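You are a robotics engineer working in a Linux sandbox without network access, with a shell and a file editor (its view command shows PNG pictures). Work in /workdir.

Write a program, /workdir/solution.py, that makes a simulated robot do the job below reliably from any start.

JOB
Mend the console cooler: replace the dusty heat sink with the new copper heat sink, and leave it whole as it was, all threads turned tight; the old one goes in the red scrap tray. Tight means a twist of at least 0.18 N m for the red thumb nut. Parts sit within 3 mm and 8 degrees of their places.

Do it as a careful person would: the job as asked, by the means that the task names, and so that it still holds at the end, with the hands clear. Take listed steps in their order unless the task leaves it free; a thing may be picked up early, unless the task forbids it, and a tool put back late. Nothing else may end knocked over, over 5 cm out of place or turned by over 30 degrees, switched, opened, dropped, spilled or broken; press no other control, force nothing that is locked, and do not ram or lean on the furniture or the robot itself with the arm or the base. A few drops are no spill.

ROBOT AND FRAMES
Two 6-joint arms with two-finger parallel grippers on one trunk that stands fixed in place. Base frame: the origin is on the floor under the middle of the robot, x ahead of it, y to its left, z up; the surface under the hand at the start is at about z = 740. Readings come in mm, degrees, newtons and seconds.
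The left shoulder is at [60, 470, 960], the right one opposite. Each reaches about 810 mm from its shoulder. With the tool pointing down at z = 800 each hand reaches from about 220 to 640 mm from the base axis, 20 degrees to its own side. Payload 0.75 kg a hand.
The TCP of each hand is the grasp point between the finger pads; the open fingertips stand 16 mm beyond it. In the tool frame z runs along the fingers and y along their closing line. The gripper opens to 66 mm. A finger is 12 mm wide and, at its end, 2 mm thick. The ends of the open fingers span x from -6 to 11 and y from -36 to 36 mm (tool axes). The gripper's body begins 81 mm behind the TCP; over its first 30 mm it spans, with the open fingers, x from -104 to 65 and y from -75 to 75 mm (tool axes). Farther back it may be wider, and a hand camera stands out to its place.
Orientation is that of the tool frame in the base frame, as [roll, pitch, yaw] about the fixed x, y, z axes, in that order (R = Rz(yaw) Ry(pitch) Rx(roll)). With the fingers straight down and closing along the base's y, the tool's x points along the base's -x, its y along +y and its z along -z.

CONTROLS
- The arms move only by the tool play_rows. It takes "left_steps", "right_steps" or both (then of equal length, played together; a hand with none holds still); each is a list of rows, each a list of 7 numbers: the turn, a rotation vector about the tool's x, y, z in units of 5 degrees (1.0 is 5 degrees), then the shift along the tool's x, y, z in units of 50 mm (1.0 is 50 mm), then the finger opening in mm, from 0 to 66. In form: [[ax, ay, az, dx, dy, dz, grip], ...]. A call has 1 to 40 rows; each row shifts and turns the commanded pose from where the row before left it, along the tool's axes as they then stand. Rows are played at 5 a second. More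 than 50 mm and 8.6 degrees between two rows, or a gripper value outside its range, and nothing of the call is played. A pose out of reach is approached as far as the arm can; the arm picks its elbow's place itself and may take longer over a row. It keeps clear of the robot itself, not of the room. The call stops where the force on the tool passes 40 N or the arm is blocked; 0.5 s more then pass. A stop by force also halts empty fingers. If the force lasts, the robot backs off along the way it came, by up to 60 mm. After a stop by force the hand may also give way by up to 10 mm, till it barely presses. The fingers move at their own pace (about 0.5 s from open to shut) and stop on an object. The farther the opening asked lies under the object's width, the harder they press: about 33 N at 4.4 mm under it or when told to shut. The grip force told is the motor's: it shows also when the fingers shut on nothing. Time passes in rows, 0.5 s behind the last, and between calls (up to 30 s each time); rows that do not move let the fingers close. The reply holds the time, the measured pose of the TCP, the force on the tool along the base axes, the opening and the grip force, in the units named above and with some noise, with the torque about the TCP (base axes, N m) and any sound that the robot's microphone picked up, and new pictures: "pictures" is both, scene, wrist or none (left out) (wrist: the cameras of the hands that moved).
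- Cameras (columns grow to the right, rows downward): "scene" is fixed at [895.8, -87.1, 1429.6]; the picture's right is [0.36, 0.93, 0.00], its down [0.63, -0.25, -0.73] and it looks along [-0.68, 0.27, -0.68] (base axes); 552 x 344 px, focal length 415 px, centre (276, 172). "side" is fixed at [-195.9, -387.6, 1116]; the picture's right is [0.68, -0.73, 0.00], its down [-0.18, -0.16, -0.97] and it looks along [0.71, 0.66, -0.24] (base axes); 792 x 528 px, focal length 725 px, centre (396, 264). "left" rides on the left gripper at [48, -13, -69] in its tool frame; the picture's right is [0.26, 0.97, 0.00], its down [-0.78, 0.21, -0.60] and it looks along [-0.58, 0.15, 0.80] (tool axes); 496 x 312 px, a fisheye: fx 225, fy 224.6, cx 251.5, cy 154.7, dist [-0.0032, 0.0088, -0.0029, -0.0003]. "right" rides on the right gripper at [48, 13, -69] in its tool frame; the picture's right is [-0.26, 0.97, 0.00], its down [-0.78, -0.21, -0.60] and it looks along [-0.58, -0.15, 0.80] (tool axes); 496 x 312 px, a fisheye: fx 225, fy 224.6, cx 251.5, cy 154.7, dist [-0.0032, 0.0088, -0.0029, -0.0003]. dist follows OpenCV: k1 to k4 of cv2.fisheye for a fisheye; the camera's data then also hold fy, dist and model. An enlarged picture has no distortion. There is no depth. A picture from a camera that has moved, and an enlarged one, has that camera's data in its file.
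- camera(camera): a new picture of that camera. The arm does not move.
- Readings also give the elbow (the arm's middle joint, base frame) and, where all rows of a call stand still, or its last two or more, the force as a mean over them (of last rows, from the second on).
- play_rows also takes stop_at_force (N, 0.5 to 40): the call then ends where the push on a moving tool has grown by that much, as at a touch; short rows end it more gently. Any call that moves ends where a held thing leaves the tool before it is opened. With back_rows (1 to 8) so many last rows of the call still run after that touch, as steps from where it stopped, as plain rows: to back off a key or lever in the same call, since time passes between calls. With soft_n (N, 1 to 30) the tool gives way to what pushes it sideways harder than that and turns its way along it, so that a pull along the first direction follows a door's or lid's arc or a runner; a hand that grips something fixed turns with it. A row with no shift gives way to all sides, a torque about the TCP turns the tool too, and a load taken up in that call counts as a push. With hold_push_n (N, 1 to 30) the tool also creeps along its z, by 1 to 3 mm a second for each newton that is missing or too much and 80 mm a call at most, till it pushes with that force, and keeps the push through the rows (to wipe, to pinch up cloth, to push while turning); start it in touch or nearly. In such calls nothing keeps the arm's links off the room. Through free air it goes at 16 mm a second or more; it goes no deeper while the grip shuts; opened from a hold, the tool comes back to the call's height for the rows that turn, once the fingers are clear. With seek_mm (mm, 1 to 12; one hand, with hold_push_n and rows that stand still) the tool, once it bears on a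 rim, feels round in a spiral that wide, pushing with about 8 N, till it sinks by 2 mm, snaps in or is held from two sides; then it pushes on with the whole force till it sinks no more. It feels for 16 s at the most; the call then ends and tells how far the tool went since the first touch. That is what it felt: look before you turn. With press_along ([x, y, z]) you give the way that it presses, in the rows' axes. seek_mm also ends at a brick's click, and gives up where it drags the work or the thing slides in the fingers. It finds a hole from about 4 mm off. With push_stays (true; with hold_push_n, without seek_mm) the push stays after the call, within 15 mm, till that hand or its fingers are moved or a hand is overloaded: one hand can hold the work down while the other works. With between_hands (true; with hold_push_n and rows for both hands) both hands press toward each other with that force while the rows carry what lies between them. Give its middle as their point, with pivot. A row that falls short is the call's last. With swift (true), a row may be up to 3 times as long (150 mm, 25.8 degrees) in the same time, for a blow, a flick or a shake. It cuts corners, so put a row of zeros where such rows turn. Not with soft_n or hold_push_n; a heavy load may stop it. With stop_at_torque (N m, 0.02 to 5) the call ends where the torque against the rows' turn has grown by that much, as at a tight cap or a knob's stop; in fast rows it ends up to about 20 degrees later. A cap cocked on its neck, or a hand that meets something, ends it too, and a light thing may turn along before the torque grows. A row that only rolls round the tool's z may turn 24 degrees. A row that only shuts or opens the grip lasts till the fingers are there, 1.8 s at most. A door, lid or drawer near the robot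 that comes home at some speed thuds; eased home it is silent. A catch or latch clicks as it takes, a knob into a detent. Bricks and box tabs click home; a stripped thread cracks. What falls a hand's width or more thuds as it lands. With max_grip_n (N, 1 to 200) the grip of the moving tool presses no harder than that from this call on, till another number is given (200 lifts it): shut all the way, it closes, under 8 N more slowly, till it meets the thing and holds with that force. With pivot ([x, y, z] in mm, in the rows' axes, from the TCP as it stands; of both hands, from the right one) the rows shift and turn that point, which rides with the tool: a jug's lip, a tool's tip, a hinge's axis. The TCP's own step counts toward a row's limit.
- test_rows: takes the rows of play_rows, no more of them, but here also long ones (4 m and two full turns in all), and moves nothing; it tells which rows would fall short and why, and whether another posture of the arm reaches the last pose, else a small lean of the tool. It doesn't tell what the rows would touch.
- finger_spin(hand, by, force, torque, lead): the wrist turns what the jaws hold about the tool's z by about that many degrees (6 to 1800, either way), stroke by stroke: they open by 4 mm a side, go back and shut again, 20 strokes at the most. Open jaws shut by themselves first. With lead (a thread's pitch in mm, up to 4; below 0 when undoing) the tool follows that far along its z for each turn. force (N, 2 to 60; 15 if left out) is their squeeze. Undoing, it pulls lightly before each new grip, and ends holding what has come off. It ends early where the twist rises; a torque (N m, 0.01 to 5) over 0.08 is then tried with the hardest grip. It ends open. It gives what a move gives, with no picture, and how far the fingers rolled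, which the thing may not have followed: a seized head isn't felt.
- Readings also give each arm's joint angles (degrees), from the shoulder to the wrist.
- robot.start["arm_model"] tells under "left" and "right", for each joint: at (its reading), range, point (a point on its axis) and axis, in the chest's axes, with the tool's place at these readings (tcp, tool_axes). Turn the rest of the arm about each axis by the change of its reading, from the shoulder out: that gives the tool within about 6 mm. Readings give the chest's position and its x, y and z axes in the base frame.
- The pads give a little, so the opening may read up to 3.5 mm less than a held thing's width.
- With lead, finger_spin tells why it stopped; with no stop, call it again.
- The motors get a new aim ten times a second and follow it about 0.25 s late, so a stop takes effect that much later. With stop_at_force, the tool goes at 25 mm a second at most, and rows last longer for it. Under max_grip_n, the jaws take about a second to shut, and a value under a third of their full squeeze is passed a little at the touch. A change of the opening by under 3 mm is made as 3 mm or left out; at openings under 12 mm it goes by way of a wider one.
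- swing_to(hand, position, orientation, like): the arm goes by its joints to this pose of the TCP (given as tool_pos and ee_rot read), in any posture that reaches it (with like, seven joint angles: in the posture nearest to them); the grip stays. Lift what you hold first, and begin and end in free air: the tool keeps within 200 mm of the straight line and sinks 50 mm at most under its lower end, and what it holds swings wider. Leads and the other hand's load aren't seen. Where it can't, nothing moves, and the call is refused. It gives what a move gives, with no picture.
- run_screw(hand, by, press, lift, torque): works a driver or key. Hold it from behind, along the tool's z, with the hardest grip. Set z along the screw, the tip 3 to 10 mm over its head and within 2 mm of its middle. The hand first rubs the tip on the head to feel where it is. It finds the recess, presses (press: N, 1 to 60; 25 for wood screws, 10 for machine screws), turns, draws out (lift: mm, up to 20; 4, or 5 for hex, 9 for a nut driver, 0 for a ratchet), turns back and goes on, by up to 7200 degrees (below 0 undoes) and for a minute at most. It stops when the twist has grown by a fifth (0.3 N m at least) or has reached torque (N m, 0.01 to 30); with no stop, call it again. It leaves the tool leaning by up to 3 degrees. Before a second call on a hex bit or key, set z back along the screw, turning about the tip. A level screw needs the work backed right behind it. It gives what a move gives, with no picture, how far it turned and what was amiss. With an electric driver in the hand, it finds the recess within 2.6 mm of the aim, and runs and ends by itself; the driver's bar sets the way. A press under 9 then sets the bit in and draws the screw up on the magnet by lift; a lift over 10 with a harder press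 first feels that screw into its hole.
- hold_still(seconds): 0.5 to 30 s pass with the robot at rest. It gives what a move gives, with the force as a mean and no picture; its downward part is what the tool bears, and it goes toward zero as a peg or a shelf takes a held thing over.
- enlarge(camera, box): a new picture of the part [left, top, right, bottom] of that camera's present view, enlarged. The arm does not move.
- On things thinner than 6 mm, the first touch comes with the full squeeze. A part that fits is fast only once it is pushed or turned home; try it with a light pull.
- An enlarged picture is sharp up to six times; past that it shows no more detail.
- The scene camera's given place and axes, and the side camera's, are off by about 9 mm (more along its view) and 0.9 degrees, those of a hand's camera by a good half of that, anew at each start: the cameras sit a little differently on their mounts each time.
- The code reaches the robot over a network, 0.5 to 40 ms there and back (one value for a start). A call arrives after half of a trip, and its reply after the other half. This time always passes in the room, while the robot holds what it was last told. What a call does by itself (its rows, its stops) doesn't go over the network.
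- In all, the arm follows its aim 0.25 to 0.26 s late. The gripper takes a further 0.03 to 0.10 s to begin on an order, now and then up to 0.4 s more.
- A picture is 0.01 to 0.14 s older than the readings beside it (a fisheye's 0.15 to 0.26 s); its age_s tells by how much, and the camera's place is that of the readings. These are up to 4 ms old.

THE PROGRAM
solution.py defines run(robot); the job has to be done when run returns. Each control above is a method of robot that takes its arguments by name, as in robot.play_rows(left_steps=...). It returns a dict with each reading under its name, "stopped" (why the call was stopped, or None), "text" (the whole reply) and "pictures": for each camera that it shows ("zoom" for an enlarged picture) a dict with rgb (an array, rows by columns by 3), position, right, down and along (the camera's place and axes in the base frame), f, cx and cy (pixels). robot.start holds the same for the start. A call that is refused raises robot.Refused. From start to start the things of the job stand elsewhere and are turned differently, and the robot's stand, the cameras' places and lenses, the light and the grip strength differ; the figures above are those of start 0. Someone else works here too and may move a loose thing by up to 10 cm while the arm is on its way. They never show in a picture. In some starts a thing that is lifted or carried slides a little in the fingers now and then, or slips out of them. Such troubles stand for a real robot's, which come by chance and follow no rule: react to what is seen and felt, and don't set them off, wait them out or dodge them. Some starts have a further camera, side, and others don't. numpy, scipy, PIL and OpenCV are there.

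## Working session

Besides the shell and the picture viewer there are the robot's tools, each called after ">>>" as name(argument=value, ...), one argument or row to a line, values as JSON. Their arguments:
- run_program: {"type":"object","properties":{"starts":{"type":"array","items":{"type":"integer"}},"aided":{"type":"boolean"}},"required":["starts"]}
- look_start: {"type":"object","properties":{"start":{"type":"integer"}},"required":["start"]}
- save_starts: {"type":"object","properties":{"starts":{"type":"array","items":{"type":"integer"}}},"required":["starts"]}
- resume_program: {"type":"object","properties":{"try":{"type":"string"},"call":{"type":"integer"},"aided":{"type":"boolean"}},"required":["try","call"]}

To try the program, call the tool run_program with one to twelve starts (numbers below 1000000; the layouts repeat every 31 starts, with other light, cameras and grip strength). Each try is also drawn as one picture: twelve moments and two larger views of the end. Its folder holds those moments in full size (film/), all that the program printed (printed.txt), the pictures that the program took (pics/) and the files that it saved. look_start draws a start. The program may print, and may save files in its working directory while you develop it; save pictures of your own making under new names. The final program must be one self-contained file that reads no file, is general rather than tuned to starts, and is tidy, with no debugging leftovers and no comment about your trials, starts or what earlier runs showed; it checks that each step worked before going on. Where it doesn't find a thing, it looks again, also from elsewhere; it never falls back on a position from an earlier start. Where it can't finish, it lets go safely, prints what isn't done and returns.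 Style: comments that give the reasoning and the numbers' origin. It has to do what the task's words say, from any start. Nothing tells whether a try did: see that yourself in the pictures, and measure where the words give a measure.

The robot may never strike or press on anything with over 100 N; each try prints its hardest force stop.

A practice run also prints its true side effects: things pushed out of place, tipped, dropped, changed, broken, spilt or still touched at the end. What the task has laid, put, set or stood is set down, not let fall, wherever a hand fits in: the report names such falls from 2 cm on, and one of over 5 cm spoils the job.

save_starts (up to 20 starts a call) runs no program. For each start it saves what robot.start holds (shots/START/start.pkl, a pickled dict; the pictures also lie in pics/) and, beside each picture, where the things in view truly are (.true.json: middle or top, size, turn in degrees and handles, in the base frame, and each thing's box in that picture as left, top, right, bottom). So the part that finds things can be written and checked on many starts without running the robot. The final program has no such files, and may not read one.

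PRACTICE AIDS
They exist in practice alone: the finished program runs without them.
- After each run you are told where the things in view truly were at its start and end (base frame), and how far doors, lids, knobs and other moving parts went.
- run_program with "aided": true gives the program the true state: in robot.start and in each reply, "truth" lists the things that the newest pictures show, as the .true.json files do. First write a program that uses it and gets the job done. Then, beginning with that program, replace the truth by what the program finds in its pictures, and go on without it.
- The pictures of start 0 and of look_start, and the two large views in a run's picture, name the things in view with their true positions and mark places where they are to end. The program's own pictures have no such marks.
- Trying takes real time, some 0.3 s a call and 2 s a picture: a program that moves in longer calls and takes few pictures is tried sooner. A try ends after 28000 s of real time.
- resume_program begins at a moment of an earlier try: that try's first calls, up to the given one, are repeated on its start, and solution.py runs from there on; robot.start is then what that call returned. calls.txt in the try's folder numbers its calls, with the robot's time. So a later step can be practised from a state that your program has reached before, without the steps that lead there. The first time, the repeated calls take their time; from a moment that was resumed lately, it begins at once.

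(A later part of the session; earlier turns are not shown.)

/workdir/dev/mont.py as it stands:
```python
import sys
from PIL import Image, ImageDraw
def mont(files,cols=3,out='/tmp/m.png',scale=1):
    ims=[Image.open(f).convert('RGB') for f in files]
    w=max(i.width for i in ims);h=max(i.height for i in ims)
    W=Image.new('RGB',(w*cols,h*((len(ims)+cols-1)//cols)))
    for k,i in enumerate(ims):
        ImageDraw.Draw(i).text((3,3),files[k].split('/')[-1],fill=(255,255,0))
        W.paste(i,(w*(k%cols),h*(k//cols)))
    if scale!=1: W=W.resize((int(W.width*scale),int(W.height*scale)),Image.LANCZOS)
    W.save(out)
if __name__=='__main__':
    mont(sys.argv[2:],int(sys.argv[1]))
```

View /tmp/m.png

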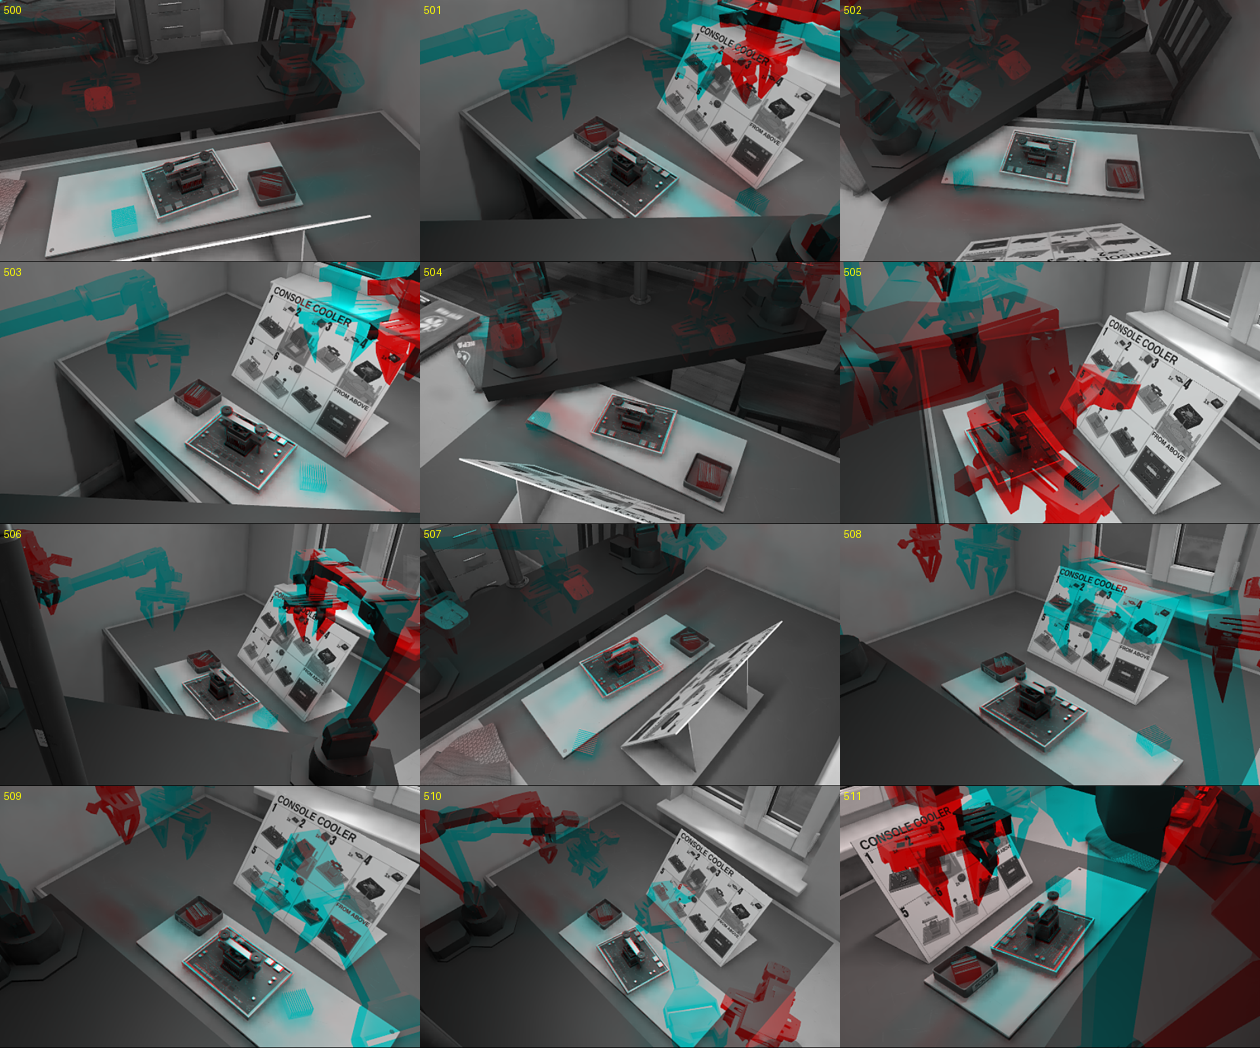

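>>> run_program(
  starts=[512,513,514,515,528,529,530,547,548,549,550,551],
)

```text
start 512: the program ran to its end; ended at 1295 s after 988 calls; force stops 0; side effects: none; picture: runs/062_start512/film.png
truly, at the start (base frame, mm): open games console middle [378.0, 38.0, 801.0], turned -87.0 degrees; copper heat sink middle [473.0, -139.0, 768.0], turned 0.0 degrees; blue air collar middle [383.0, 38.0, 813.0], turned -87.0 degrees; processor fan middle [383.0, 38.0, 822.0], turned -87.0 degrees; clamp bar middle [383.0, 38.0, 834.0], turned -87.0 degrees; red thumb nut middle [381.0, 86.0, 846.0], turned -87.0 degrees; red thumb nut middle [385.0, -10.0, 846.0], turned -87.0 degrees; dusty heat sink middle [383.0, 38.0, 787.0], turned -87.0 degrees; scrap tray top [396.0, 260.0, 756.0], turned -84.0 degrees; beige job board middle [365.0, 11.0, 746.0], turned -84.0 degrees; red scrap tray middle [396.0, 260.0, 766.0], turned -84.0 degrees; console cooler leaflet middle [648.0, 89.0, 873.0], turned -95.0 degrees
truly, at the end (base frame, mm): open games console middle [374.0, 33.0, 801.0], turned -89.0 degrees; copper heat sink middle [380.0, 34.0, 787.0], turned -89.0 degrees; blue air collar middle [380.0, 33.0, 813.0], turned -89.0 degrees; processor fan middle [380.0, 33.0, 822.0], turned -89.0 degrees; clamp bar middle [380.0, 33.0, 834.0], turned -89.0 degrees; red thumb nut middle [379.0, 82.0, 846.0], turned -7.0 degrees; red thumb nut middle [380.0, -14.0, 846.0], turned 48.0 degrees; dusty heat sink middle [397.0, 260.0, 772.0], turned -24.0 degrees; scrap tray top [396.0, 260.0, 756.0], turned -84.0 degrees; red scrap tray middle [396.0, 260.0, 766.0], turned -84.0 degrees
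The cooler is mended.

start 513: the program ran to its end; ended at 1177 s after 876 calls; force stops 0; side effects: none; picture: runs/062_start513/film.png
truly, at the start (base frame, mm): open games console middle [361.0, -135.0, 801.0], turned -133.0 degrees; copper heat sink middle [258.0, -269.0, 768.0], turned -37.0 degrees; blue air collar middle [365.0, -138.0, 813.0], turned -133.0 degrees; processor fan middle [365.0, -138.0, 822.0], turned -133.0 degrees; clamp bar middle [365.0, -138.0, 834.0], turned -133.0 degrees; red thumb nut middle [397.0, -103.0, 846.0], turned -133.0 degrees; red thumb nut middle [332.0, -174.0, 846.0], turned -133.0 degrees; dusty heat sink middle [365.0, -138.0, 787.0], turned -133.0 degrees; scrap tray top [553.0, -36.0, 756.0], turned -135.0 degrees; console cooler leaflet middle [562.0, -399.0, 873.0], turned -152.0 degrees; red scrap tray middle [553.0, -36.0, 766.0], turned -135.0 degrees; beige job board middle [340.0, -169.0, 746.0], turned -135.0 degrees
truly, at the end (base frame, mm): open games console middle [361.0, -136.0, 801.0], turned -133.0 degrees; copper heat sink middle [365.0, -139.0, 787.0], turned 47.0 degrees; blue air collar middle [366.0, -139.0, 813.0], turned -133.0 degrees; processor fan middle [365.0, -138.0, 822.0], turned -133.0 degrees; clamp bar middle [365.0, -139.0, 834.0], turned -133.0 degrees; red thumb nut middle [398.0, -104.0, 846.0], turned 128.0 degrees; red thumb nut middle [332.0, -174.0, 846.0], turned 24.0 degrees; dusty heat sink middle [555.0, -34.0, 772.0], turned 15.0 degrees; scrap tray top [553.0, -36.0, 756.0], turned -135.0 degrees; console cooler leaflet middle [562.0, -399.0, 873.0], turned -152.0 degrees; beige job board middle [340.0, -169.0, 746.0], turned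 -135.0 degrees
The cooler is mended.

start 514: the program crashed; ended at 332 s after 222 calls; force stops 0; side effects: none; picture: runs/062_start514/film.png
truly, at the start (base frame, mm): open games console middle [455.0, 57.0, 801.0], turned -86.0 degrees; copper heat sink middle [534.0, -162.0, 768.0], turned -96.0 degrees; blue air collar middle [460.0, 58.0, 813.0], turned -86.0 degrees; processor fan middle [460.0, 58.0, 822.0], turned -86.0 degrees; clamp bar middle [460.0, 58.0, 834.0], turned -86.0 degrees; red thumb nut middle [457.0, 106.0, 846.0], turned -86.0 degrees; red thumb nut middle [464.0, 10.0, 846.0], turned -86.0 degrees; dusty heat sink middle [460.0, 58.0, 787.0], turned -86.0 degrees; scrap tray top [517.0, 301.0, 756.0], turned -91.0 degrees; beige job board middle [459.0, 56.0, 746.0], turned -91.0 degrees; red scrap tray middle [517.0, 301.0, 766.0], turned -91.0 degrees
truly, at the end (base frame, mm): open games console middle [458.0, 47.0, 801.0], turned -82.0 degrees; copper heat sink middle [534.0, -162.0, 768.0], turned -96.0 degrees; blue air collar middle [462.0, 48.0, 813.0], turned -82.0 degrees; processor fan middle [462.0, 48.0, 822.0], turned -82.0 degrees; clamp bar middle [462.0, 48.0, 834.0], turned -82.0 degrees; red thumb nut middle [478.0, 209.0, 759.0], turned 125.0 degrees; red thumb nut middle [469.0, 0.0, 848.0], turned -3.0 degrees; dusty heat sink middle [462.0, 48.0, 787.0], turned -82.0 degrees; scrap tray top [517.0, 301.0, 756.0], turned -91.0 degrees; beige job board middle [459.0, 56.0, 746.0], turned -91.0 degrees; console cooler leaflet middle [778.0, 12.0, 873.0], turned -97.0 degrees; red scrap tray middle [517.0, 301.0, 766.0], turned -91.0 degrees
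Trying again: the fingers slid off the second thumb nut
Traceback (most recent call last):
  File "solution.py", line 2063, in run
    job.persist(*step)
    ~~~~~~~~~~~^^^^^^^
  File "solution.py", line 1769, in persist
    if attempt(*details):
       ~~~~~~~^^^^^^^^^^
  File "solution.py", line 1958, in remove_nut
    self.undo(nut)
    ~~~~~~~~~^^^^^
  File "solution.py", line 1948, in undo
    self.come_to(nut, END_ROLL)
    ~~~~~~~~~~~~^^^^^^^^^^^^^^^
  File "solution.py", line 1896, in come_to
    self.go(raised(self.spin_pose(self.arm, nut, roll)[0], height), step=4)
            ~~~~~~^^^^^^^^^^^^^^^^^^^^^^^^^^^^^^^^^^^^^^^^^^^^^^^^
  File "solution.py", line 932, in raised
    return shift(z=by) @ T
           ~~~~~~~~~~~~^~~
ValueError: matmul: Input operand 1 does not have enough dimensions (has 0, gufunc core with signature (n?,k),(k,m?)->(n?,m?) requires 1)

start 515: the program ran to its end; ended at 1361 s after 1051 calls; force stops 0; side effects: none; picture: runs/062_start515/film.png
truly, at the start (base frame, mm): open games console middle [387.0, 86.0, 801.0], turned -97.0 degrees; copper heat sink middle [528.0, -214.0, 766.0], turned 82.0 degrees; blue air collar middle [392.0, 86.0, 813.0], turned -97.0 degrees; processor fan middle [392.0, 86.0, 822.0], turned -97.0 degrees; clamp bar middle [392.0, 86.0, 834.0], turned -97.0 degrees; red thumb nut middle [398.0, 133.0, 846.0], turned -97.0 degrees; red thumb nut middle [386.0, 38.0, 846.0], turned -97.0 degrees; dusty heat sink middle [392.0, 86.0, 787.0], turned -97.0 degrees; scrap tray top [453.0, 292.0, 756.0], turned -90.0 degrees; red scrap tray middle [453.0, 292.0, 766.0], turned -90.0 degrees; beige job board middle [399.0, 47.0, 746.0], turned -90.0 degrees; console cooler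 leaflet middle [668.0, 101.0, 873.0], turned -98.0 degrees
truly, at the end (base frame, mm): open games console middle [377.0, 92.0, 801.0], turned -97.0 degrees; copper heat sink middle [381.0, 91.0, 787.0], turned 83.0 degrees; blue air collar middle [381.0, 91.0, 813.0], turned -97.0 degrees; processor fan middle [381.0, 92.0, 822.0], turned -97.0 degrees; clamp bar middle [381.0, 91.0, 834.0], turned -97.0 degrees; red thumb nut middle [387.0, 139.0, 846.0], turned -63.0 degrees; red thumb nut middle [376.0, 44.0, 846.0], turned -153.0 degrees; dusty heat sink middle [453.0, 292.0, 772.0], turned -30.0 degrees; scrap tray top [453.0, 292.0, 756.0], turned -90.0 degrees; red scrap tray middle [453.0, 292.0, 766.0], turned -90.0 degrees
The cooler is mended.

start 528: the program ran to its end; ended at 1159 s after 888 calls; force stops 0; side effects: none; picture: runs/062_start528/film.png
truly, at the start (base frame, mm): open games console middle [392.0, -117.0, 801.0], turned -140.0 degrees; copper heat sink middle [290.0, -320.0, 768.0], turned -74.0 degrees; blue air collar middle [396.0, -121.0, 813.0], turned -140.0 degrees; processor fan middle [396.0, -121.0, 822.0], turned -140.0 degrees; clamp bar middle [396.0, -121.0, 834.0], turned -140.0 degrees; red thumb nut middle [432.0, -90.0, 846.0], turned -140.0 degrees; red thumb nut middle [359.0, -152.0, 846.0], turned -140.0 degrees; dusty heat sink middle [396.0, -121.0, 787.0], turned -140.0 degrees; scrap tray top [571.0, -6.0, 756.0], turned -138.0 degrees; beige job board middle [354.0, -130.0, 746.0], turned -138.0 degrees; console cooler leaflet middle [527.0, -369.0, 873.0], turned -130.0 degrees; red scrap tray middle [571.0, -6.0, 766.0], turned -138.0 degrees
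truly, at the end (base frame, mm): open games console middle [392.0, -120.0, 801.0], turned -141.0 degrees; copper heat sink middle [395.0, -123.0, 787.0], turned -141.0 degrees; blue air collar middle [395.0, -123.0, 813.0], turned -141.0 degrees; processor fan middle [395.0, -123.0, 822.0], turned -141.0 degrees; clamp bar middle [395.0, -123.0, 834.0], turned -141.0 degrees; red thumb nut middle [432.0, -93.0, 846.0], turned 92.0 degrees; red thumb nut middle [358.0, -154.0, 846.0], turned 157.0 degrees; dusty heat sink middle [576.0, -2.0, 772.0], turned -138.0 degrees; scrap tray top [572.0, -5.0, 756.0], turned -138.0 degrees; console cooler leaflet middle [527.0, -369.0, 873.0], turned -130.0 degrees; beige job board middle [354.0, -130.0, 746.0], turned -138.0 degrees
The cooler is mended.

start 529: the program ran to its end; ended at 1273 s after 938 calls; force stops 0; side effects: none; picture: runs/062_start529/film.png
truly, at the start (base frame, mm): open games console middle [355.0, -2.0, 801.0], turned -91.0 degrees; copper heat sink middle [398.0, -171.0, 768.0], turned 10.0 degrees; blue air collar middle [360.0, -2.0, 813.0], turned -91.0 degrees; processor fan middle [360.0, -2.0, 822.0], turned -91.0 degrees; clamp bar middle [360.0, -2.0, 834.0], turned -91.0 degrees; red thumb nut middle [361.0, 46.0, 846.0], turned -91.0 degrees; red thumb nut middle [358.0, -50.0, 846.0], turned -91.0 degrees; dusty heat sink middle [360.0, -2.0, 787.0], turned -91.0 degrees; scrap tray top [455.0, 241.0, 756.0], turned -96.0 degrees; beige job board middle [375.0, 3.0, 746.0], turned -96.0 degrees; red scrap tray middle [455.0, 241.0, 766.0], turned -96.0 degrees; console cooler leaflet middle [677.0, 8.0, 873.0], turned -93.0 degrees
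truly, at the end (base frame, mm): open games console middle [352.0, 1.0, 801.0], turned -90.0 degrees; copper heat sink middle [357.0, 2.0, 787.0], turned 90.0 degrees; blue air collar middle [358.0, 1.0, 813.0], turned -90.0 degrees; processor fan middle [358.0, 2.0, 822.0], turned -90.0 degrees; clamp bar middle [358.0, 2.0, 834.0], turned -90.0 degrees; red thumb nut middle [357.0, 49.0, 846.0], turned 114.0 degrees; red thumb nut middle [357.0, -47.0, 846.0], turned 101.0 degrees; dusty heat sink middle [456.0, 240.0, 772.0], turned -35.0 degrees; scrap tray top [455.0, 241.0, 756.0], turned -96.0 degrees; red scrap tray middle [455.0, 241.0, 766.0], turned -96.0 degrees
The cooler is mended.

start 530: the program ran to its end; ended at 1176 s after 945 calls; force stops 0; side effects: none; picture: runs/062_start530/film.png
truly, at the start (base frame, mm): open games console middle [430.0, -160.0, 801.0], turned -146.0 degrees; copper heat sink middle [322.0, -398.0, 768.0], turned 125.0 degrees; blue air collar middle [433.0, -164.0, 813.0], turned -146.0 degrees; processor fan middle [433.0, -164.0, 822.0], turned -146.0 degrees; clamp bar middle [433.0, -164.0, 834.0], turned -146.0 degrees; red thumb nut middle [473.0, -137.0, 846.0], turned -146.0 degrees; red thumb nut middle [393.0, -191.0, 846.0], turned -146.0 degrees; dusty heat sink middle [433.0, -164.0, 787.0], turned -146.0 degrees; scrap tray top [641.0, -77.0, 756.0], turned -140.0 degrees; console cooler leaflet middle [611.0, -430.0, 873.0], turned -144.0 degrees; beige job board middle [418.0, -193.0, 746.0], turned -140.0 degrees
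truly, at the end (base frame, mm): open games console middle [429.0, -162.0, 801.0], turned -147.0 degrees; copper heat sink middle [431.0, -166.0, 787.0], turned -147.0 degrees; blue air collar middle [431.0, -166.0, 813.0], turned -147.0 degrees; processor fan middle [431.0, -166.0, 822.0], turned -147.0 degrees; clamp bar middle [432.0, -166.0, 834.0], turned -146.0 degrees; red thumb nut middle [472.0, -140.0, 846.0], turned -154.0 degrees; red thumb nut middle [391.0, -192.0, 846.0], turned -36.0 degrees; dusty heat sink middle [642.0, -75.0, 772.0], turned 130.0 degrees; scrap tray top [641.0, -77.0, 756.0], turned -140.0 degrees; beige job board middle [418.0, -193.0, 746.0], turned -140.0 degrees; console cooler leaflet middle [611.0, -430.0, 873.0], turned -144.0 degrees
The cooler is mended.

start 547: the program ran to its end; ended at 1377 s after 1022 calls; force stops 0; side effects: none; picture: runs/062_start547/film.png
truly, at the start (base frame, mm): open games console middle [366.0, 26.0, 801.0], turned -94.0 degrees; copper heat sink middle [431.0, -177.0, 768.0], turned 122.0 degrees; blue air collar middle [371.0, 26.0, 813.0], turned -94.0 degrees; processor fan middle [371.0, 26.0, 822.0], turned -94.0 degrees; clamp bar middle [371.0, 26.0, 834.0], turned -94.0 degrees; red thumb nut middle [374.0, 74.0, 846.0], turned -94.0 degrees; red thumb nut middle [367.0, -22.0, 846.0], turned -94.0 degrees; dusty heat sink middle [371.0, 26.0, 787.0], turned -94.0 degrees; scrap tray top [411.0, 225.0, 756.0], turned -92.0 degrees; beige job board middle [347.0, -18.0, 746.0], turned -92.0 degrees; red scrap tray middle [411.0, 225.0, 766.0], turned -92.0 degrees; console cooler leaflet middle [628.0, -9.0, 873.0], turned -97.0 degrees
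truly, at the end (base frame, mm): open games console middle [362.0, 24.0, 801.0], turned -95.0 degrees; copper heat sink middle [368.0, 23.0, 787.0], turned -95.0 degrees; blue air collar middle [368.0, 23.0, 813.0], turned -95.0 degrees; processor fan middle [368.0, 23.0, 822.0], turned -95.0 degrees; clamp bar middle [368.0, 22.0, 834.0], turned -95.0 degrees; red thumb nut middle [372.0, 71.0, 846.0], turned 41.0 degrees; red thumb nut middle [363.0, -25.0, 846.0], turned 20.0 degrees; dusty heat sink middle [412.0, 226.0, 772.0], turned -31.0 degrees; scrap tray top [412.0, 229.0, 756.0], turned -91.0 degrees; red scrap tray middle [412.0, 229.0, 766.0], turned -91.0 degrees
Trying again: the clamp bar is not where it was
Trying again: the air collar is not where it was
The cooler is mended.

start 548: the program ran to its end; ended at 1447 s after 1056 calls; force stops 0; side effects: none; picture: runs/062_start548/film.png
truly, at the start (base frame, mm): open games console middle [368.0, 25.0, 801.0], turned -94.0 degrees; copper heat sink middle [356.0, -146.0, 768.0], turned 162.0 degrees; blue air collar middle [373.0, 25.0, 813.0], turned -94.0 degrees; processor fan middle [373.0, 25.0, 822.0], turned -94.0 degrees; clamp bar middle [373.0, 25.0, 834.0], turned -94.0 degrees; red thumb nut middle [376.0, 73.0, 846.0], turned -94.0 degrees; red thumb nut middle [369.0, -23.0, 846.0], turned -94.0 degrees; dusty heat sink middle [373.0, 25.0, 787.0], turned -94.0 degrees; scrap tray top [416.0, 243.0, 756.0], turned -91.0 degrees; red scrap tray middle [416.0, 243.0, 766.0], turned -91.0 degrees; beige job board middle [357.0, -1.0, 746.0], turned -91.0 degrees; console cooler leaflet middle [637.0, -19.0, 873.0], turned -97.0 degrees
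truly, at the end (base frame, mm): open games console middle [365.0, 23.0, 801.0], turned -95.0 degrees; copper heat sink middle [370.0, 23.0, 787.0], turned -95.0 degrees; blue air collar middle [370.0, 22.0, 813.0], turned -95.0 degrees; processor fan middle [371.0, 22.0, 822.0], turned -95.0 degrees; clamp bar middle [371.0, 22.0, 834.0], turned -95.0 degrees; red thumb nut middle [374.0, 71.0, 846.0], turned -162.0 degrees; red thumb nut middle [366.0, -25.0, 846.0], turned 140.0 degrees; dusty heat sink middle [417.0, 242.0, 772.0], turned -31.0 degrees; scrap tray top [416.0, 243.0, 756.0], turned -91.0 degrees; red scrap tray middle [416.0, 243.0, 766.0], turned -91.0 degrees
Trying again: the dusty heat sink is not where it was
Trying again: the first thumb nut is not where it was
The cooler is mended.

start 549: the program ran to its end; ended at 1452 s after 1054 calls; force stops 0; side effects: none; picture: runs/062_start549/film.png
truly, at the start (base frame, mm): open games console middle [357.0, 28.0, 801.0], turned -87.0 degrees; copper heat sink middle [464.0, -182.0, 768.0], turned 62.0 degrees; blue air collar middle [362.0, 28.0, 813.0], turned -87.0 degrees; processor fan middle [362.0, 28.0, 822.0], turned -87.0 degrees; clamp bar middle [362.0, 28.0, 834.0], turned -87.0 degrees; red thumb nut middle [359.0, 76.0, 846.0], turned -87.0 degrees; red thumb nut middle [365.0, -20.0, 846.0], turned -87.0 degrees; dusty heat sink middle [362.0, 28.0, 787.0], turned -87.0 degrees; scrap tray top [420.0, 281.0, 756.0], turned -89.0 degrees; beige job board middle [367.0, 36.0, 746.0], turned -89.0 degrees; red scrap tray middle [420.0, 281.0, 766.0], turned -89.0 degrees; console cooler leaflet middle [663.0, 105.0, 873.0], turned -93.0 degrees
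truly, at the end (base frame, mm): open games console middle [350.0, 27.0, 801.0], turned -88.0 degrees; copper heat sink middle [355.0, 27.0, 787.0], turned 92.0 degrees; blue air collar middle [354.0, 27.0, 813.0], turned -88.0 degrees; processor fan middle [354.0, 27.0, 822.0], turned -88.0 degrees; clamp bar middle [571.0, 320.0, 748.0], turned 67.0 degrees; red thumb nut middle [353.0, 75.0, 846.0], turned 93.0 degrees; red thumb nut middle [356.0, -21.0, 846.0], turned 109.0 degrees; dusty heat sink middle [422.0, 285.0, 772.0], turned -29.0 degrees; scrap tray top [420.0, 287.0, 756.0], turned -89.0 degrees; red scrap tray middle [420.0, 287.0, 766.0], turned -89.0 degrees
Trying again: the clamp bar is not where it was
Trying again: the clamp bar is not where it was
Trying again: the clamp bar is not where it was
Trying again: the clamp bar is not where it was
Trying again: the clamp bar is not where it was
Trying again: the clamp bar is not where it was
Trying again: the clamp bar is not where it was
The cooler is mended.

start 550: the program ran to its end; ended at 1379 s after 1008 calls; force stops 0; side effects: none; picture: runs/062_start550/film.png
truly, at the start (base frame, mm): open games console middle [373.0, 37.0, 801.0], turned -87.0 degrees; copper heat sink middle [484.0, -210.0, 768.0], turned -79.0 degrees; blue air collar middle [378.0, 37.0, 813.0], turned -87.0 degrees; processor fan middle [378.0, 37.0, 822.0], turned -87.0 degrees; clamp bar middle [378.0, 37.0, 834.0], turned -87.0 degrees; red thumb nut middle [375.0, 85.0, 846.0], turned -87.0 degrees; red thumb nut middle [380.0, -11.0, 846.0], turned -87.0 degrees; dusty heat sink middle [378.0, 37.0, 787.0], turned -87.0 degrees; scrap tray top [464.0, 298.0, 756.0], turned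 -95.0 degrees; beige job board middle [388.0, 58.0, 746.0], turned -95.0 degrees; red scrap tray middle [464.0, 298.0, 766.0], turned -95.0 degrees; console cooler leaflet middle [698.0, 96.0, 873.0], turned -82.0 degrees
truly, at the end (base frame, mm): open games console middle [367.0, 34.0, 801.0], turned -89.0 degrees; copper heat sink middle [372.0, 34.0, 787.0], turned 91.0 degrees; blue air collar middle [372.0, 34.0, 813.0], turned -89.0 degrees; processor fan middle [373.0, 34.0, 822.0], turned -89.0 degrees; clamp bar middle [372.0, 35.0, 834.0], turned -89.0 degrees; red thumb nut middle [371.0, 82.0, 846.0], turned 51.0 degrees; red thumb nut middle [373.0, -14.0, 846.0], turned -32.0 degrees; dusty heat sink middle [464.0, 300.0, 772.0], turned -20.0 degrees; scrap tray top [464.0, 298.0, 756.0], turned -95.0 degrees; red scrap tray middle [464.0, 298.0, 766.0], turned -95.0 degrees
The cooler is mended.

start 551: the program ran to its end; ended at 1304 s after 1018 calls; force stops 0; side effects: none; picture: runs/062_start551/film.png
truly, at the start (base frame, mm): open games console middle [353.0, 69.0, 801.0], turned -89.0 degrees; copper heat sink middle [473.0, -93.0, 768.0], turned 79.0 degrees; blue air collar middle [358.0, 69.0, 813.0], turned -89.0 degrees; processor fan middle [358.0, 69.0, 822.0], turned -89.0 degrees; clamp bar middle [358.0, 69.0, 834.0], turned -89.0 degrees; red thumb nut middle [357.0, 117.0, 846.0], turned -89.0 degrees; red thumb nut middle [359.0, 21.0, 846.0], turned -89.0 degrees; dusty heat sink middle [358.0, 69.0, 787.0], turned -89.0 degrees; scrap tray top [425.0, 304.0, 756.0], turned -91.0 degrees; red scrap tray middle [425.0, 304.0, 766.0], turned -91.0 degrees; beige job board middle [364.0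, 61.0, 746.0], turned -91.0 degrees; console cooler leaflet middle [660.0, 98.0, 873.0], turned -95.0 degrees
truly, at the end (base frame, mm): open games console middle [350.0, 72.0, 801.0], turned -88.0 degrees; copper heat sink middle [355.0, 72.0, 787.0], turned 92.0 degrees; blue air collar middle [355.0, 72.0, 813.0], turned -88.0 degrees; processor fan middle [355.0, 71.0, 822.0], turned -88.0 degrees; clamp bar middle [355.0, 72.0, 834.0], turned -88.0 degrees; red thumb nut middle [353.0, 120.0, 846.0], turned 22.0 degrees; red thumb nut middle [356.0, 24.0, 846.0], turned 56.0 degrees; dusty heat sink middle [426.0, 305.0, 772.0], turned -31.0 degrees; scrap tray top [426.0, 304.0, 756.0], turned -91.0 degrees; red scrap tray middle [426.0, 304.0, 766.0], turned -91.0 degrees
Trying again: the dusty heat sink is not where it was
The cooler is mended.
```

```bash
cd /workdir/runs; cat 062_start549/printed.txt; ls 062_start549/pics | wc -l; ls 062_start549/pics | tail -100 | grep png | tr '\n' ' '; head -3 062_start549/calls.txt; cat /tmp/mont.py
```

```text
Trying again: the clamp bar is not where it was
Trying again: the clamp bar is not where it was
Trying again: the clamp bar is not where it was
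Trying again: the clamp bar is not where it was
Trying again: the clamp bar is not where it was
Trying again: the clamp bar is not where it was
Trying again: the clamp bar is not where it was
The cooler is mended.
320
677_left.png 679_zoom.png 683_zoom.png 693_left.png 695_zoom.png 698_zoom.png 700_zoom.png 702_zoom.png 705_scene.png 709_left.png 711_zoom.png 713_zoom.png 715_zoom.png 719_zoom.png 723_zoom.png 727_left.png 729_zoom.png 731_zoom.png 736_zoom.png 742_zoom.png 746_left.png 748_zoom.png 750_zoom.png 752_zoom.png 754_zoom.png 758_zoom.png 764_zoom.png 768_zoom.png 771_zoom.png 788_zoom.png 804_zoom.png 808_zoom.png 818_zoom.png 825_zoom.png 832_zoom.png 839_zoom.png 845_zoom.png 854_zoom.png 880_zoom.png 887_zoom.png 890_zoom.png 904_zoom.png 921_zoom.png 925_zoom.png 940_zoom.png 947_zoom.png 958_zoom.png 967_zoom.png 974_zoom.png 982_zoom.png 1 0.8 s swing_to
2 2.9 s play_rows
3 3.6 s swing_to
import sys
from PIL import Image, ImageDraw
d,cols,size=sys.argv[1],int(sys.argv[2]),int(sys.argv[3])
import glob
fs=[]
for n in sys.argv[4:]:
    fs+=sorted(glob.glob(f'{d}/pics/{int(n):03d}_*.png'))
rows=(len(fs)+cols-1)//cols
M=Image.new('RGB',(cols*size,rows*size))
for i,f in enumerate(fs):
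    im=Image.open(f).convert('RGB'); s=size/max(im.size); im=im.resize((int(im.width*s),int(im.height*s)),Image.LANCZOS)
    ImageDraw.Draw(im).text((3,3),f.split('/')[-1],fill=(255,255,0))
    M.paste(im,((i%cols)*size,(i//cols)*size))
M.save('/tmp/m.png')
```

```bash
cd /workdir/dev; cat p7_eyes.py
```

```text
# ---------------------------------------------------------------------------
# The workplace: where everything is, and how that is found out
# ---------------------------------------------------------------------------

HIGH = 1055.0               # the TCP's height for looking round: a held part passes the leaflet's top
FOUND = 0.5                 # share of a thing's edges that a fit has to find


def upright(point, yaw=0.0):
    """Tool pose with the fingers straight down."""
    return shift(*point) @ rot_z(yaw) @ rot_y(180)


def raised(T, by):
    return shift(z=by) @ T


def leaned(T, point, towards, angle):
    """T turned about the point, so that what is above the point leans towards a place."""
    axis = np.cross((0, 0, 1), np.asarray(towards) - point)
    return shift(*point) @ pose(turn=angle * axis / norm(axis)) @ shift(*-np.asarray(point)) @ T


class Workplace:
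    def __init__(self, robot):
        self.robot = robot
        self.arms = [Arm(robot, 'left'), Arm(robot, 'right')]
        self.arm = None         # the one at work; the other waits at its own side
        self.things = make_things()
        (self.board, self.console, self.tray, self.dusty, self.copper,
         self.collar, self.fan, self.bar, *self.nuts) = self.things
        for part in (self.dusty, self.collar, self.fan, self.bar, *self.nuts):
            part.seated = True
        self.held = None        # the thing in the fingers
        self.in_hand = None     # and its pose in the tool's frame
        # The robot keeps the hand off its stand; as test_rows tells, by up to 15 mm more than the shapes.
        self.stand, self.wide_stand = stand_shape(0), stand_shape(15)
        self.balked = []        # poses that the robot would not go to all the same
        self.leaflet = None     # its pose; its ends are found only to about 35 mm
        self.page, self.wide_page = leaflet_shape(0), leaflet_shape(35)
        # Bare ground, in cells of 2 mm in the board's frame: from the board's near edge (the
        # table ends there) to behind the leaflet's foot, and 140 mm beyond either end.
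        self.xs, self.ys = np.arange(-450.0, 451, 2), np.arange(-120.0, 401, 2)
        self.bare, self.seen = np.zeros((2, len(self.ys), len(self.xs)), bool)

    # --- getting about ---

    def go(self, *poses, **options):
        """Moves the working arm through free air."""
        if self.arm.move(*poses, **options):
            return
        if self.arm.reply['stopped']:
            raise Trouble(f'the {self.arm.side} arm was {self.arm.reply["stopped"]}')
        self.balked.append(poses[-1])
        raise Trouble(f'the {self.arm.side} arm fell short')

    def go_home(self, arm):
        self.arm = arm
        home = upright((300, np.sign(SHOULDER[arm.side][1]) * 380, HIGH))
        self.travel(arm.rolled(home, 0), HIGH)

    def use(self, arm):
        """Makes this the working arm, and calibrates it as soon as the console is known."""
        if arm is not self.arm:
            self.go_home(self.arm)
            self.arm = arm
        if not arm.calibrated and self.console.T is not None:
            self.calibrate()

    def passes(self, A, B):
        """Whether, between the poses, the hand and what it holds keep clear of the leaflet and the
        stand. At full speed the arm strays from its line by about 15 mm."""
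        arm = self.arm
        movers = [(arm.hand(OPEN), np.eye(4))] + ([(self.held.shape, self.in_hand)] if self.held else [])
        fixed = [(self.wide_stand, np.eye(4)), (self.wide_page, self.leaflet)]
        return all(room_between(shape, forward(arm.side, q) @ offset, other, place) > 15
                   for q in arm.line(arm.within_reach(A), arm.within_reach(B))
                   for shape, offset in movers for other, place in fixed if place is not None)

    def travel(self, T, level):
        """Up to the level, across, and down to the pose. Where the leaflet or the stand is in the way,
        the hand crosses that much higher."""
        self.arm.settle()
        ends = over = [raised(end, max(level - end[2, 3], 0)) for end in (self.arm.tool, T)]
        while level < HIGH and not self.passes(*over):
            level += 30
            over = [raised(end, max(level - end[2, 3], 0)) for end in ends]
        self.go(ends[0], *([] if over is ends else over), ends[1], T)

    def view_pose(self, arm, point, height, yaw=None, roll=0.0, lean=0):
        """A pose, leaning no more than it must, that shows the point clear of the fingers.

        The view is free between the tool's own direction and 29 degrees from it. The point is
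        put at 14 degrees; the camera sits 48 mm beside the TCP and 69 mm behind it.
        """
        for angle in range(lean, 46, 3):
            far = (height - point[2]) / np.cos(np.radians(angle))
            T = leaned(upright(point + (0, 0, far), yaw or 0.0), point, SHOULDER[arm.side], angle)
            for T in [arm.rolled(T, roll)] if yaw is None else [T, T @ rot_z(180)]:
                T = T @ shift(0.25 * (far + 69) - 48)
                if arm.reaches(T, 5):
                    return T
        return None

    # --- seeing things ---

    def place(self, thing, T):
        """Notes a thing's pose. What sits in the console goes with it."""
        if thing is self.console:
            for part in self.things:
                if part.seated:
                    part.T = T @ (part.seat if part.T is None else inv(thing.T) @ part.T)
        thing.T = T

    def in_front(self):
        """The fingers and what they hold, as fit_shape takes what may hide a thing."""
        hand = inv(self.arm.mount)
        return ([(fingers_shape(self.arm.opening), hand, 1.5)]
                + ([(self.held.shape, hand @ self.in_hand, 1.5)] if self.held else []))

    def screens(self, view, thing):
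        """All that may hide the thing: hand, stand, and whatever reaches higher than its foot."""
        foot = -np.inf if thing.T is None else thing.T[2, 3] + 2
        return self.in_front() + [(self.stand, inv(view.pose), 0.0)] + [
            (other.shape, inv(view.pose) @ other.T, 0.0) for other in self.things[1:]
            if other not in (thing, self.held) and other.T is not None
            and other.T[2, 3] + other.size[2] > foot]

    def close_up(self, points, margin):
        """A picture enlarged on the points, with margin mm round them."""
        lens = self.arm.lens
        points = apply(inv(self.arm.camera), points)
        pixels, size = lens.project(points), np.array(lens.rgb.shape[1::-1])
        scale = lens.f / np.linalg.norm(points, axis=1).mean()
        # A field of less than 125 mm would show ridges and bevels that the shapes lack.
        side = min(max(np.ptp(pixels, axis=0).max() + 2 * margin * scale, 125 * scale), size[1])
        corner = np.clip((pixels.min(0) + pixels.max(0) - side) / 2, 0, size - side)
        return self.arm.picture([int(c) for c in (*corner, *(corner + side))])

    def fit(self, view, thing, guesses, sigma):
        """The best fit of the thing from any of the guesses, in the base frame."""
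        others = self.screens(view, thing)

        def attempt(guesses, sigma):
            fit = max((fit_shape(view, thing.shape, T, T @ shift(z=thing.size[2]), sigma, others)
                       for T in inv(view.pose) @ np.array(guesses)), key=lambda fit: fit.share)
            return Fit(view.pose @ fit.T, fit.share, fit.count)

        best = attempt(guesses, sigma)
        for _ in range(3 if max(sigma[:3]) > 4 else 0):     # a wide search is narrowed down
            last, best = best, attempt([best.T @ move for move in (np.eye(4), *thing.alike)],
                                       np.minimum(sigma, 2.5))
            if best.share < last.share + 0.03:
                break
        return best

    def fit_loose(self, view, thing, guesses, sigma):
        """The same for a thing that may have fallen. Of a bar on its side, the flat shape finds half
        of its edges at most, the other a quarter more. That one also suits a flat bar, so it comes last."""
        if thing is not self.bar or not thing.askew:
            return self.fit(view, thing, guesses, sigma)
        thing.lies(on_side=False)
        flat = self.fit(view, thing, guesses, sigma)
        if flat.share < 0.6:
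            thing.lies(on_side=True)
            fit = self.fit(view, thing, guesses, sigma)
            if fit.share > max(flat.share + 0.18, thing.least):
                return fit
            thing.lies(on_side=False)
        return flat

    def see_console(self, view):
        """Takes the console's pose from the picture: it is loose, and slides easily.

        True fits find 70 to 90 % of its edges, those that lock on beside it up to 65 %. So a
        poor fit may confirm its place, but not change it.
        """
        fits = []
        for spread in (3.0, 10.0):
            fits.append(self.fit(view, self.console, [self.console.T],
                                 (spread, spread, 1.5, 0.4, 0.4, spread / 2)))
            if fits[-1].share > 0.75:
                break
        fit = max(fits, key=lambda fit: fit.share)
        if fit.share < (FOUND if norm(six(inv(self.console.T) @ fit.T)) < 2.5 else 0.67):
            raise Lost(self.console)
        self.place(self.console, fit.T)

    def see(self, thing, spread):
        """Takes a close look at a thing that should lie within spread mm of where it is noted."""
        view = self.close_up(apply(thing.T, thing.corners()), 2 * spread + 5)
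        height, tilt = (spread / 2, spread) if thing.askew else (1, 2)
        fit = self.fit_loose(view, thing, [thing.T], thing.sigma(spread, height, tilt))
        # In the hand's shadow a nut shows only 40 % of its rims; a place that it has left gives 30 %.
        if fit.share < (0.35 if thing in self.nuts else thing.least):
            raise Lost(thing)
        if thing in self.nuts and thing.askew and spread > 4:
            # From this far, over 60 % of a boss's ring are found; shadows make up for 35 % at most.
            T = inv(view.pose) @ fit.T
            thing.on_head = fit_shape(view, boss_shape(), T, T, (0.5, 0.5, 2, 0.1, 0.1, 0.1)).share > 0.45
        # A fit's tilt is uncertain by a degree or two; so little means that it lies flat.
        flat = shift(*fit.T[:3, 3]) @ rot_z(yaw_of(fit.T))
        top = shift(z=thing.size[2])
        self.place(thing, fit.T if tilt_of(fit.T) > 4 else shift(*(fit.T @ top - flat @ top)[:3, 3]) @ flat)

    def see_held(self, view):
        """Notes where the part sits in the fingers, and tells whether it shows. It can slide and
        swing about their closing line; the collar can also swivel between them by 11 degrees."""
        thing, hand = self.held, inv(self.arm.mount)
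        fins = [shift(k * FIN_PITCH) for k in (-1, 1) if thing in (self.dusty, self.copper)]
        for spread, turns in ((2.0, (0,)), (6.0, (0, -9, 9))):
            pitch = spread * (0.3 if thing in self.nuts else 2)     # a nut's tilt hardly shows
            fit = max((fit_shape(view, thing.shape, hand @ self.in_hand @ move, hand @ shift(3, 0, 12),
                                 (spread, 0.5, spread, 0.5, pitch, spread / 2), self.in_front()[:1])
                       for move in (*map(rot_z, turns), *fins)), key=lambda fit: fit.share)
            if fit.share > thing.least:
                self.in_hand = inv(hand) @ fit.T
                return True
        return False

    def look_at_console(self):
        view = self.close_up(apply(self.console.T, self.console.corners()), 0)
        self.see_console(view)
        return view

    # --- finding things ---

    def level_at(self, point):
        """The height of the ground there."""
        if self.board.T is None:
            return BOARD
        on_board = np.abs(apply(inv(self.board.T), point)[:2]) < self.board.size[:2] / 2
        return BOARD if on_board.all() else TABLE

    def in_console(self, place):
        return (np.abs(apply(inv(self.console.T), place[:3, 3])[:2]) < (108, 88)).all()

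    def candidates(self, view, thing, middle, radius, error, screens=()):
        """(score, pose) of what looks like the thing, best first. A part that has fallen may also
        lie on the console's circuit board, or on what is built up there.

        What is known to be something else is blotted out, error mm wider: things of the same
        colour or shape, and the leaflet with its drawings. Till that is found, only the board counts.
        """
        if thing is self.board:     # the console stands about on its middle
            middle, radius = self.console.T[:3, 3], 120
        cell = 3.0 if thing.size[0] > 200 else 2.0 if radius > 250 else 1.5
        span = np.arange(-radius - thing.size[0] / 2, radius + thing.size[0] / 2, cell)
        known = [(self.wide_page, self.leaflet)] + [
            (other.shape, other.T) for other in self.things if other not in (thing, self.held)
            and (other.colour == thing.colour or (other.size == thing.size).all())]
        screens = [*screens, *((shape, inv(view.pose) @ T, error) for shape, T in known if T is not None)]

        def at(level):
            return TopView(view, shift(*middle[:2], level + thing.size[2]), span, span,
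                           screens).matches(thing, radius)

        found = at(TABLE if thing is self.board else BOARD)
        if self.board.T is not None and self.leaflet is None:
            found = [match for match in found if self.level_at(match[1][:3, 3]) == BOARD]
        if thing.askew:
            found = [match for match in found if not self.in_console(match[1])]
            for height in {19.0, thing.seat[2, 3]}:
                found += [match for match in at(BOARD + height) if self.in_console(match[1])]
        return sorted(found, key=lambda match: -match[0])[:6]

    def spot(self, view, thing, middle, least=0.03):
        """Whether the thing shows in the working hand's wide picture. If so, it is noted."""
        for score, guess in self.candidates(view, thing, middle, 240, 4, self.in_front()):
            if score < least:
                break
            if abs(guess[2, 3] - BOARD) < 1:
                guess[2, 3] = self.level_at(guess[:3, 3])
            close = view if thing is self.board else self.close_up(apply(guess, thing.corners()), 25)
            guesses, sigma = [guess], (6, 6, 3, 1, 1, 4)
            if thing is self.console:       # under glare its outline may match any way round
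                guesses = [guess @ rot_z(90 * k) for k in range(4)]
                sigma = (8, 8, 2, 0.5, 0.5, 4) if self.arm.calibrated else (10, 10, 10, 3, 3, 4)
            elif thing in (self.dusty, self.copper):
                guesses, sigma = [guess @ rot_z(30 * k) for k in range(6)], (6, 6, 3, 6, 6, 10)
            elif thing.askew:
                guesses, sigma = [guess, raised(guess, 8)], thing.sigma(6, 5, 8)
            fit = self.fit_loose(close, thing, guesses, sigma)
            # From above, over half of a thing's edges show, and all of a nut's; a fit that hides them
            # is wrong. Only the board may lie mostly behind the stand, and the tray behind a held part.
            shown = (0.15 if thing is self.board else 0.22 if thing is self.tray and self.held
                     else 0.7 if thing in self.nuts else 0.35)
            if (fit.share > thing.least and fit.count > shown * len(thing.shape.points)
                    and tilt_of(fit.T) < 30):
                if thing.T is not None:     # of its like-looking poses, the one nearest the last
                    turned = yaw_of(inv(fit.T) @ thing.T)
                    fit.T = fit.T @ rot_z(turned - wrap(turned, thing.period))
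                self.place(thing, fit.T)
                return True
        return False

    def places_to_look(self, thing):
        """Where it was, then where the fixed cameras see its like, then all over."""
        if thing.T is not None:
            yield thing.T[:3, 3]
        self.go_home(self.arm)
        for name in ('scene', 'side'):
            if name in self.robot.start['pictures']:
                view = View(self.robot.camera(camera=name)['pictures'][name])
                view.pose = view.told
                yield from (T[:3, 3] for _, T in self.candidates(view, thing, (400, 0), 500, 20)[:2])
        yield from ((x, y, BOARD) for x in (330, 500) for y in (0, -250, 250, -450, 450))

    def look_down_on(self, point, height=HIGH):
        """Brings a hand's camera over the point, and tells whether one could go there."""
        point = np.array((*point[:2], BOARD))
        if not self.held and (not self.arm.calibrated or self.view_pose(self.arm, point, height) is None):
            self.use(min(self.arms, key=lambda arm: norm(SHOULDER[arm.side] - point)))
        T = self.view_pose(self.arm, point, height)
        if T is not None:
            self.travel(T, height)
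        return T is not None

    def find(self, thing):
        for point in self.places_to_look(thing):
            if self.look_down_on(point) and self.spot(self.arm.picture(), thing, point):
                return
        raise Trouble(f'the {thing.name} is nowhere to be seen')

    # --- calibration ---

    def calibrate(self):
        """Finds where the camera sits on the hand, and the errors of the joints' zeros.

        The fingers give the first. The second follows from views of the console from all
        round, for it lies level and still. The second arm is fitted to the first one's console.
        """
        arm, console = self.arm, self.console
        known = any(other.calibrated for other in self.arms)
        start, mount, sights = shift(*console.T[:2, 3], BOARD) @ rot_z(yaw_of(console.T)), None, []

        def misfits(x):
            C, lens = start @ pose(x[12:15], (0, 0, x[15])), mount @ pose(x[6:9], x[9:12])
            # A degree counts as 3 mm, which it is at the distance of the views.
            gaps = [six(inv(forward(arm.side, q + x[:6])) @ C @ inv(lens @ T)) * (1, 1, 1, 3, 3, 3)
                    for q, T in sights]
            trust = (0.7, 0.7, 0.7, 0.5) if known else (50, 50, 0.7, 20)
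            return np.concatenate([*gaps, x / np.r_[[5] * 6, [1] * 3, [0.5] * 3, trust]])

        for x, height, roll, lean in ((0, 230, 0, 0), (-30, 215, 100, 0), (40, 175, -60, 9),
                                      (0, 190, -150, 0), (0, 165, 20, 0)):
            T = self.view_pose(arm, apply(console.T, (x, 0, 30)), BOARD + height, None, roll, lean)
            if T is None:
                continue
            self.travel(T, BOARD + 165)
            if mount is None:
                mount = arm.mount = self.see_fingers()
            view = self.close_up(apply(console.T, console.corners()), 10)
            # Errors of the joints turn the whole view about the hand.
            seen, hand = inv(view.pose) @ console.T, inv(arm.mount)
            for spread in (12 if len(sights) < 2 else 5, 2.5):
                self.place(console, view.pose @ seen)
                fit = fit_shape(view, console.shape, seen, hand, [spread] * 3 + [spread / 4] * 3,
                                self.screens(view, console))
                seen = fit.T
            if fit.share > FOUND:
                sights.append((arm.read_q, seen))
            x = least_squares(misfits, np.zeros(16)).x
            arm.zeros, arm.reach, arm.mount = x[:6], reach_of(x[2]), mount @ pose(x[6:9], x[9:12])
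            self.place(console, start @ pose(x[12:15], (0, 0, x[15])))
        if len(sights) < 3 or np.abs(misfits(x)).max() > 4:
            raise Lost(console)
        arm.calibrated = True

    def see_fingers(self):
        """The camera's pose on the hand. Its turn is told well, its place only to some mm."""
        arm = self.arm
        view, fingers = arm.picture((130, 50, 370, 290)), fingers_shape(min(arm.opening, OPEN))
        fit = Fit(inv(arm.mount))
        for spread in (7, 4, 2):    # at a wrong distance one finger alone fits, so several are tried
            fit = max((fit_shape(view, fingers, shift(z=z) @ fit.T, np.eye(4), [spread] * 3 + [0.5] * 3)
                       for z in (-spread, 0, spread)), key=lambda fit: fit.share)
        return inv(fit.T) if fit.share > FOUND else arm.mount

    # --- the first look round ---

    def survey(self):
        for arm in self.arms:
            self.go_home(arm)
        self.find(self.console)
        self.use(self.arm)
        self.travel(self.view_pose(self.arm, self.console.T[:3, 3], HIGH, yaw_of(self.console.T) + 90),
                    HIGH)
        if not self.spot(self.arm.picture(), self.board, self.console.T[:3, 3]):
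            self.find(self.board)
        if self.board.T[0, 1] < 0:          # its y is to point away from the robot
            self.board.T = self.board.T @ rot_z(180)
        self.board.T = shift(*self.board.T[:2, 3], TABLE) @ rot_z(yaw_of(self.board.T))
        for x, y in ((-300, -10), (-60, 180), (280, 220), (220, 0)):
            point = apply(self.board.T, (x, y, 12))
            T = self.view_pose(self.arm, point, HIGH, yaw_of(self.board.T) + 90)
            if T is not None:
                self.travel(T, HIGH)
                view = self.arm.picture()
                bare, seen = self.ground_in(view)
                self.bare, self.seen = self.bare | bare, self.seen | seen
                for thing in (self.tray, self.copper):
                    if thing.T is None:
                        self.spot(view, thing, point, least=0.12)
        self.bare = ndimage.binary_closing(np.pad(self.bare, 2, 'edge'))[2:-2, 2:-2]    # grain
        self.find_leaflet()
        for thing in (self.tray, self.copper):
            if thing.T is None:
                self.find(thing)

    def ground_in(self, view):
        """The cells that show bare board or mat (no edges, and their colour), and all that show."""
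        top = TopView(view, self.board.T @ shift(z=6), self.xs, self.ys, self.in_front())
        x, y = np.meshgrid(self.xs, self.ys)
        plain = ndimage.binary_erosion(top.seen & (np.abs(top.edges) < 0.35), border_value=1)
        on_board, bare = (np.abs(x) < 310) & (np.abs(y) < 120), np.zeros_like(plain)
        for zone, colour in ((on_board, self.board.colour), (~on_board, (-0.2, 0.2, 4.5))):
            alike = plain & zone & (top.likeness(colour) > 0.25)
            if alike.any():
                usual = np.median(top.colour[alike], axis=0)
                bare |= plain & zone & (top.likeness(usual, (0.08, 0.08, 0.6)) > 0.25)
        return bare, top.seen

    def strike_off(self, thing, place):
        """Notes that the ground under that pose is not bare after all."""
        x, y = np.meshgrid(self.xs, self.ys)
        cells = apply(inv(place) @ self.board.T, np.stack([x, y, 0 * x], -1))[..., :2]
        self.bare &= (np.abs(cells) > thing.size[:2] / 2 + (10, 20)).any(-1)

    def find_leaflet(self):
        """Its foot is the line behind the board with bare mat before it and none behind it."""
        covered = np.where(self.bare, -1, self.seen * 1) * (self.ys > 130)[:, None]
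        across, back = np.mgrid[-220:221:20, -22.5:60:15].reshape(2, -1)
        x, y, yaw = np.mgrid[-200:201:10, 130:300:4, -24:25:2].reshape(3, -1, 1)
        spots = x + 1j * y + (across + 1j * back) * np.exp(1j * np.radians(yaw))
        cells = [(spots.imag - self.ys[0]) / 2, (spots.real - self.xs[0]) / 2]
        best = (ndimage.map_coordinates(covered, cells, order=0) @ np.sign(back)).argmax()
        self.leaflet = self.board.T @ pose((x[best, 0], y[best, 0], 0), (0, 0, yaw[best, 0]))
```

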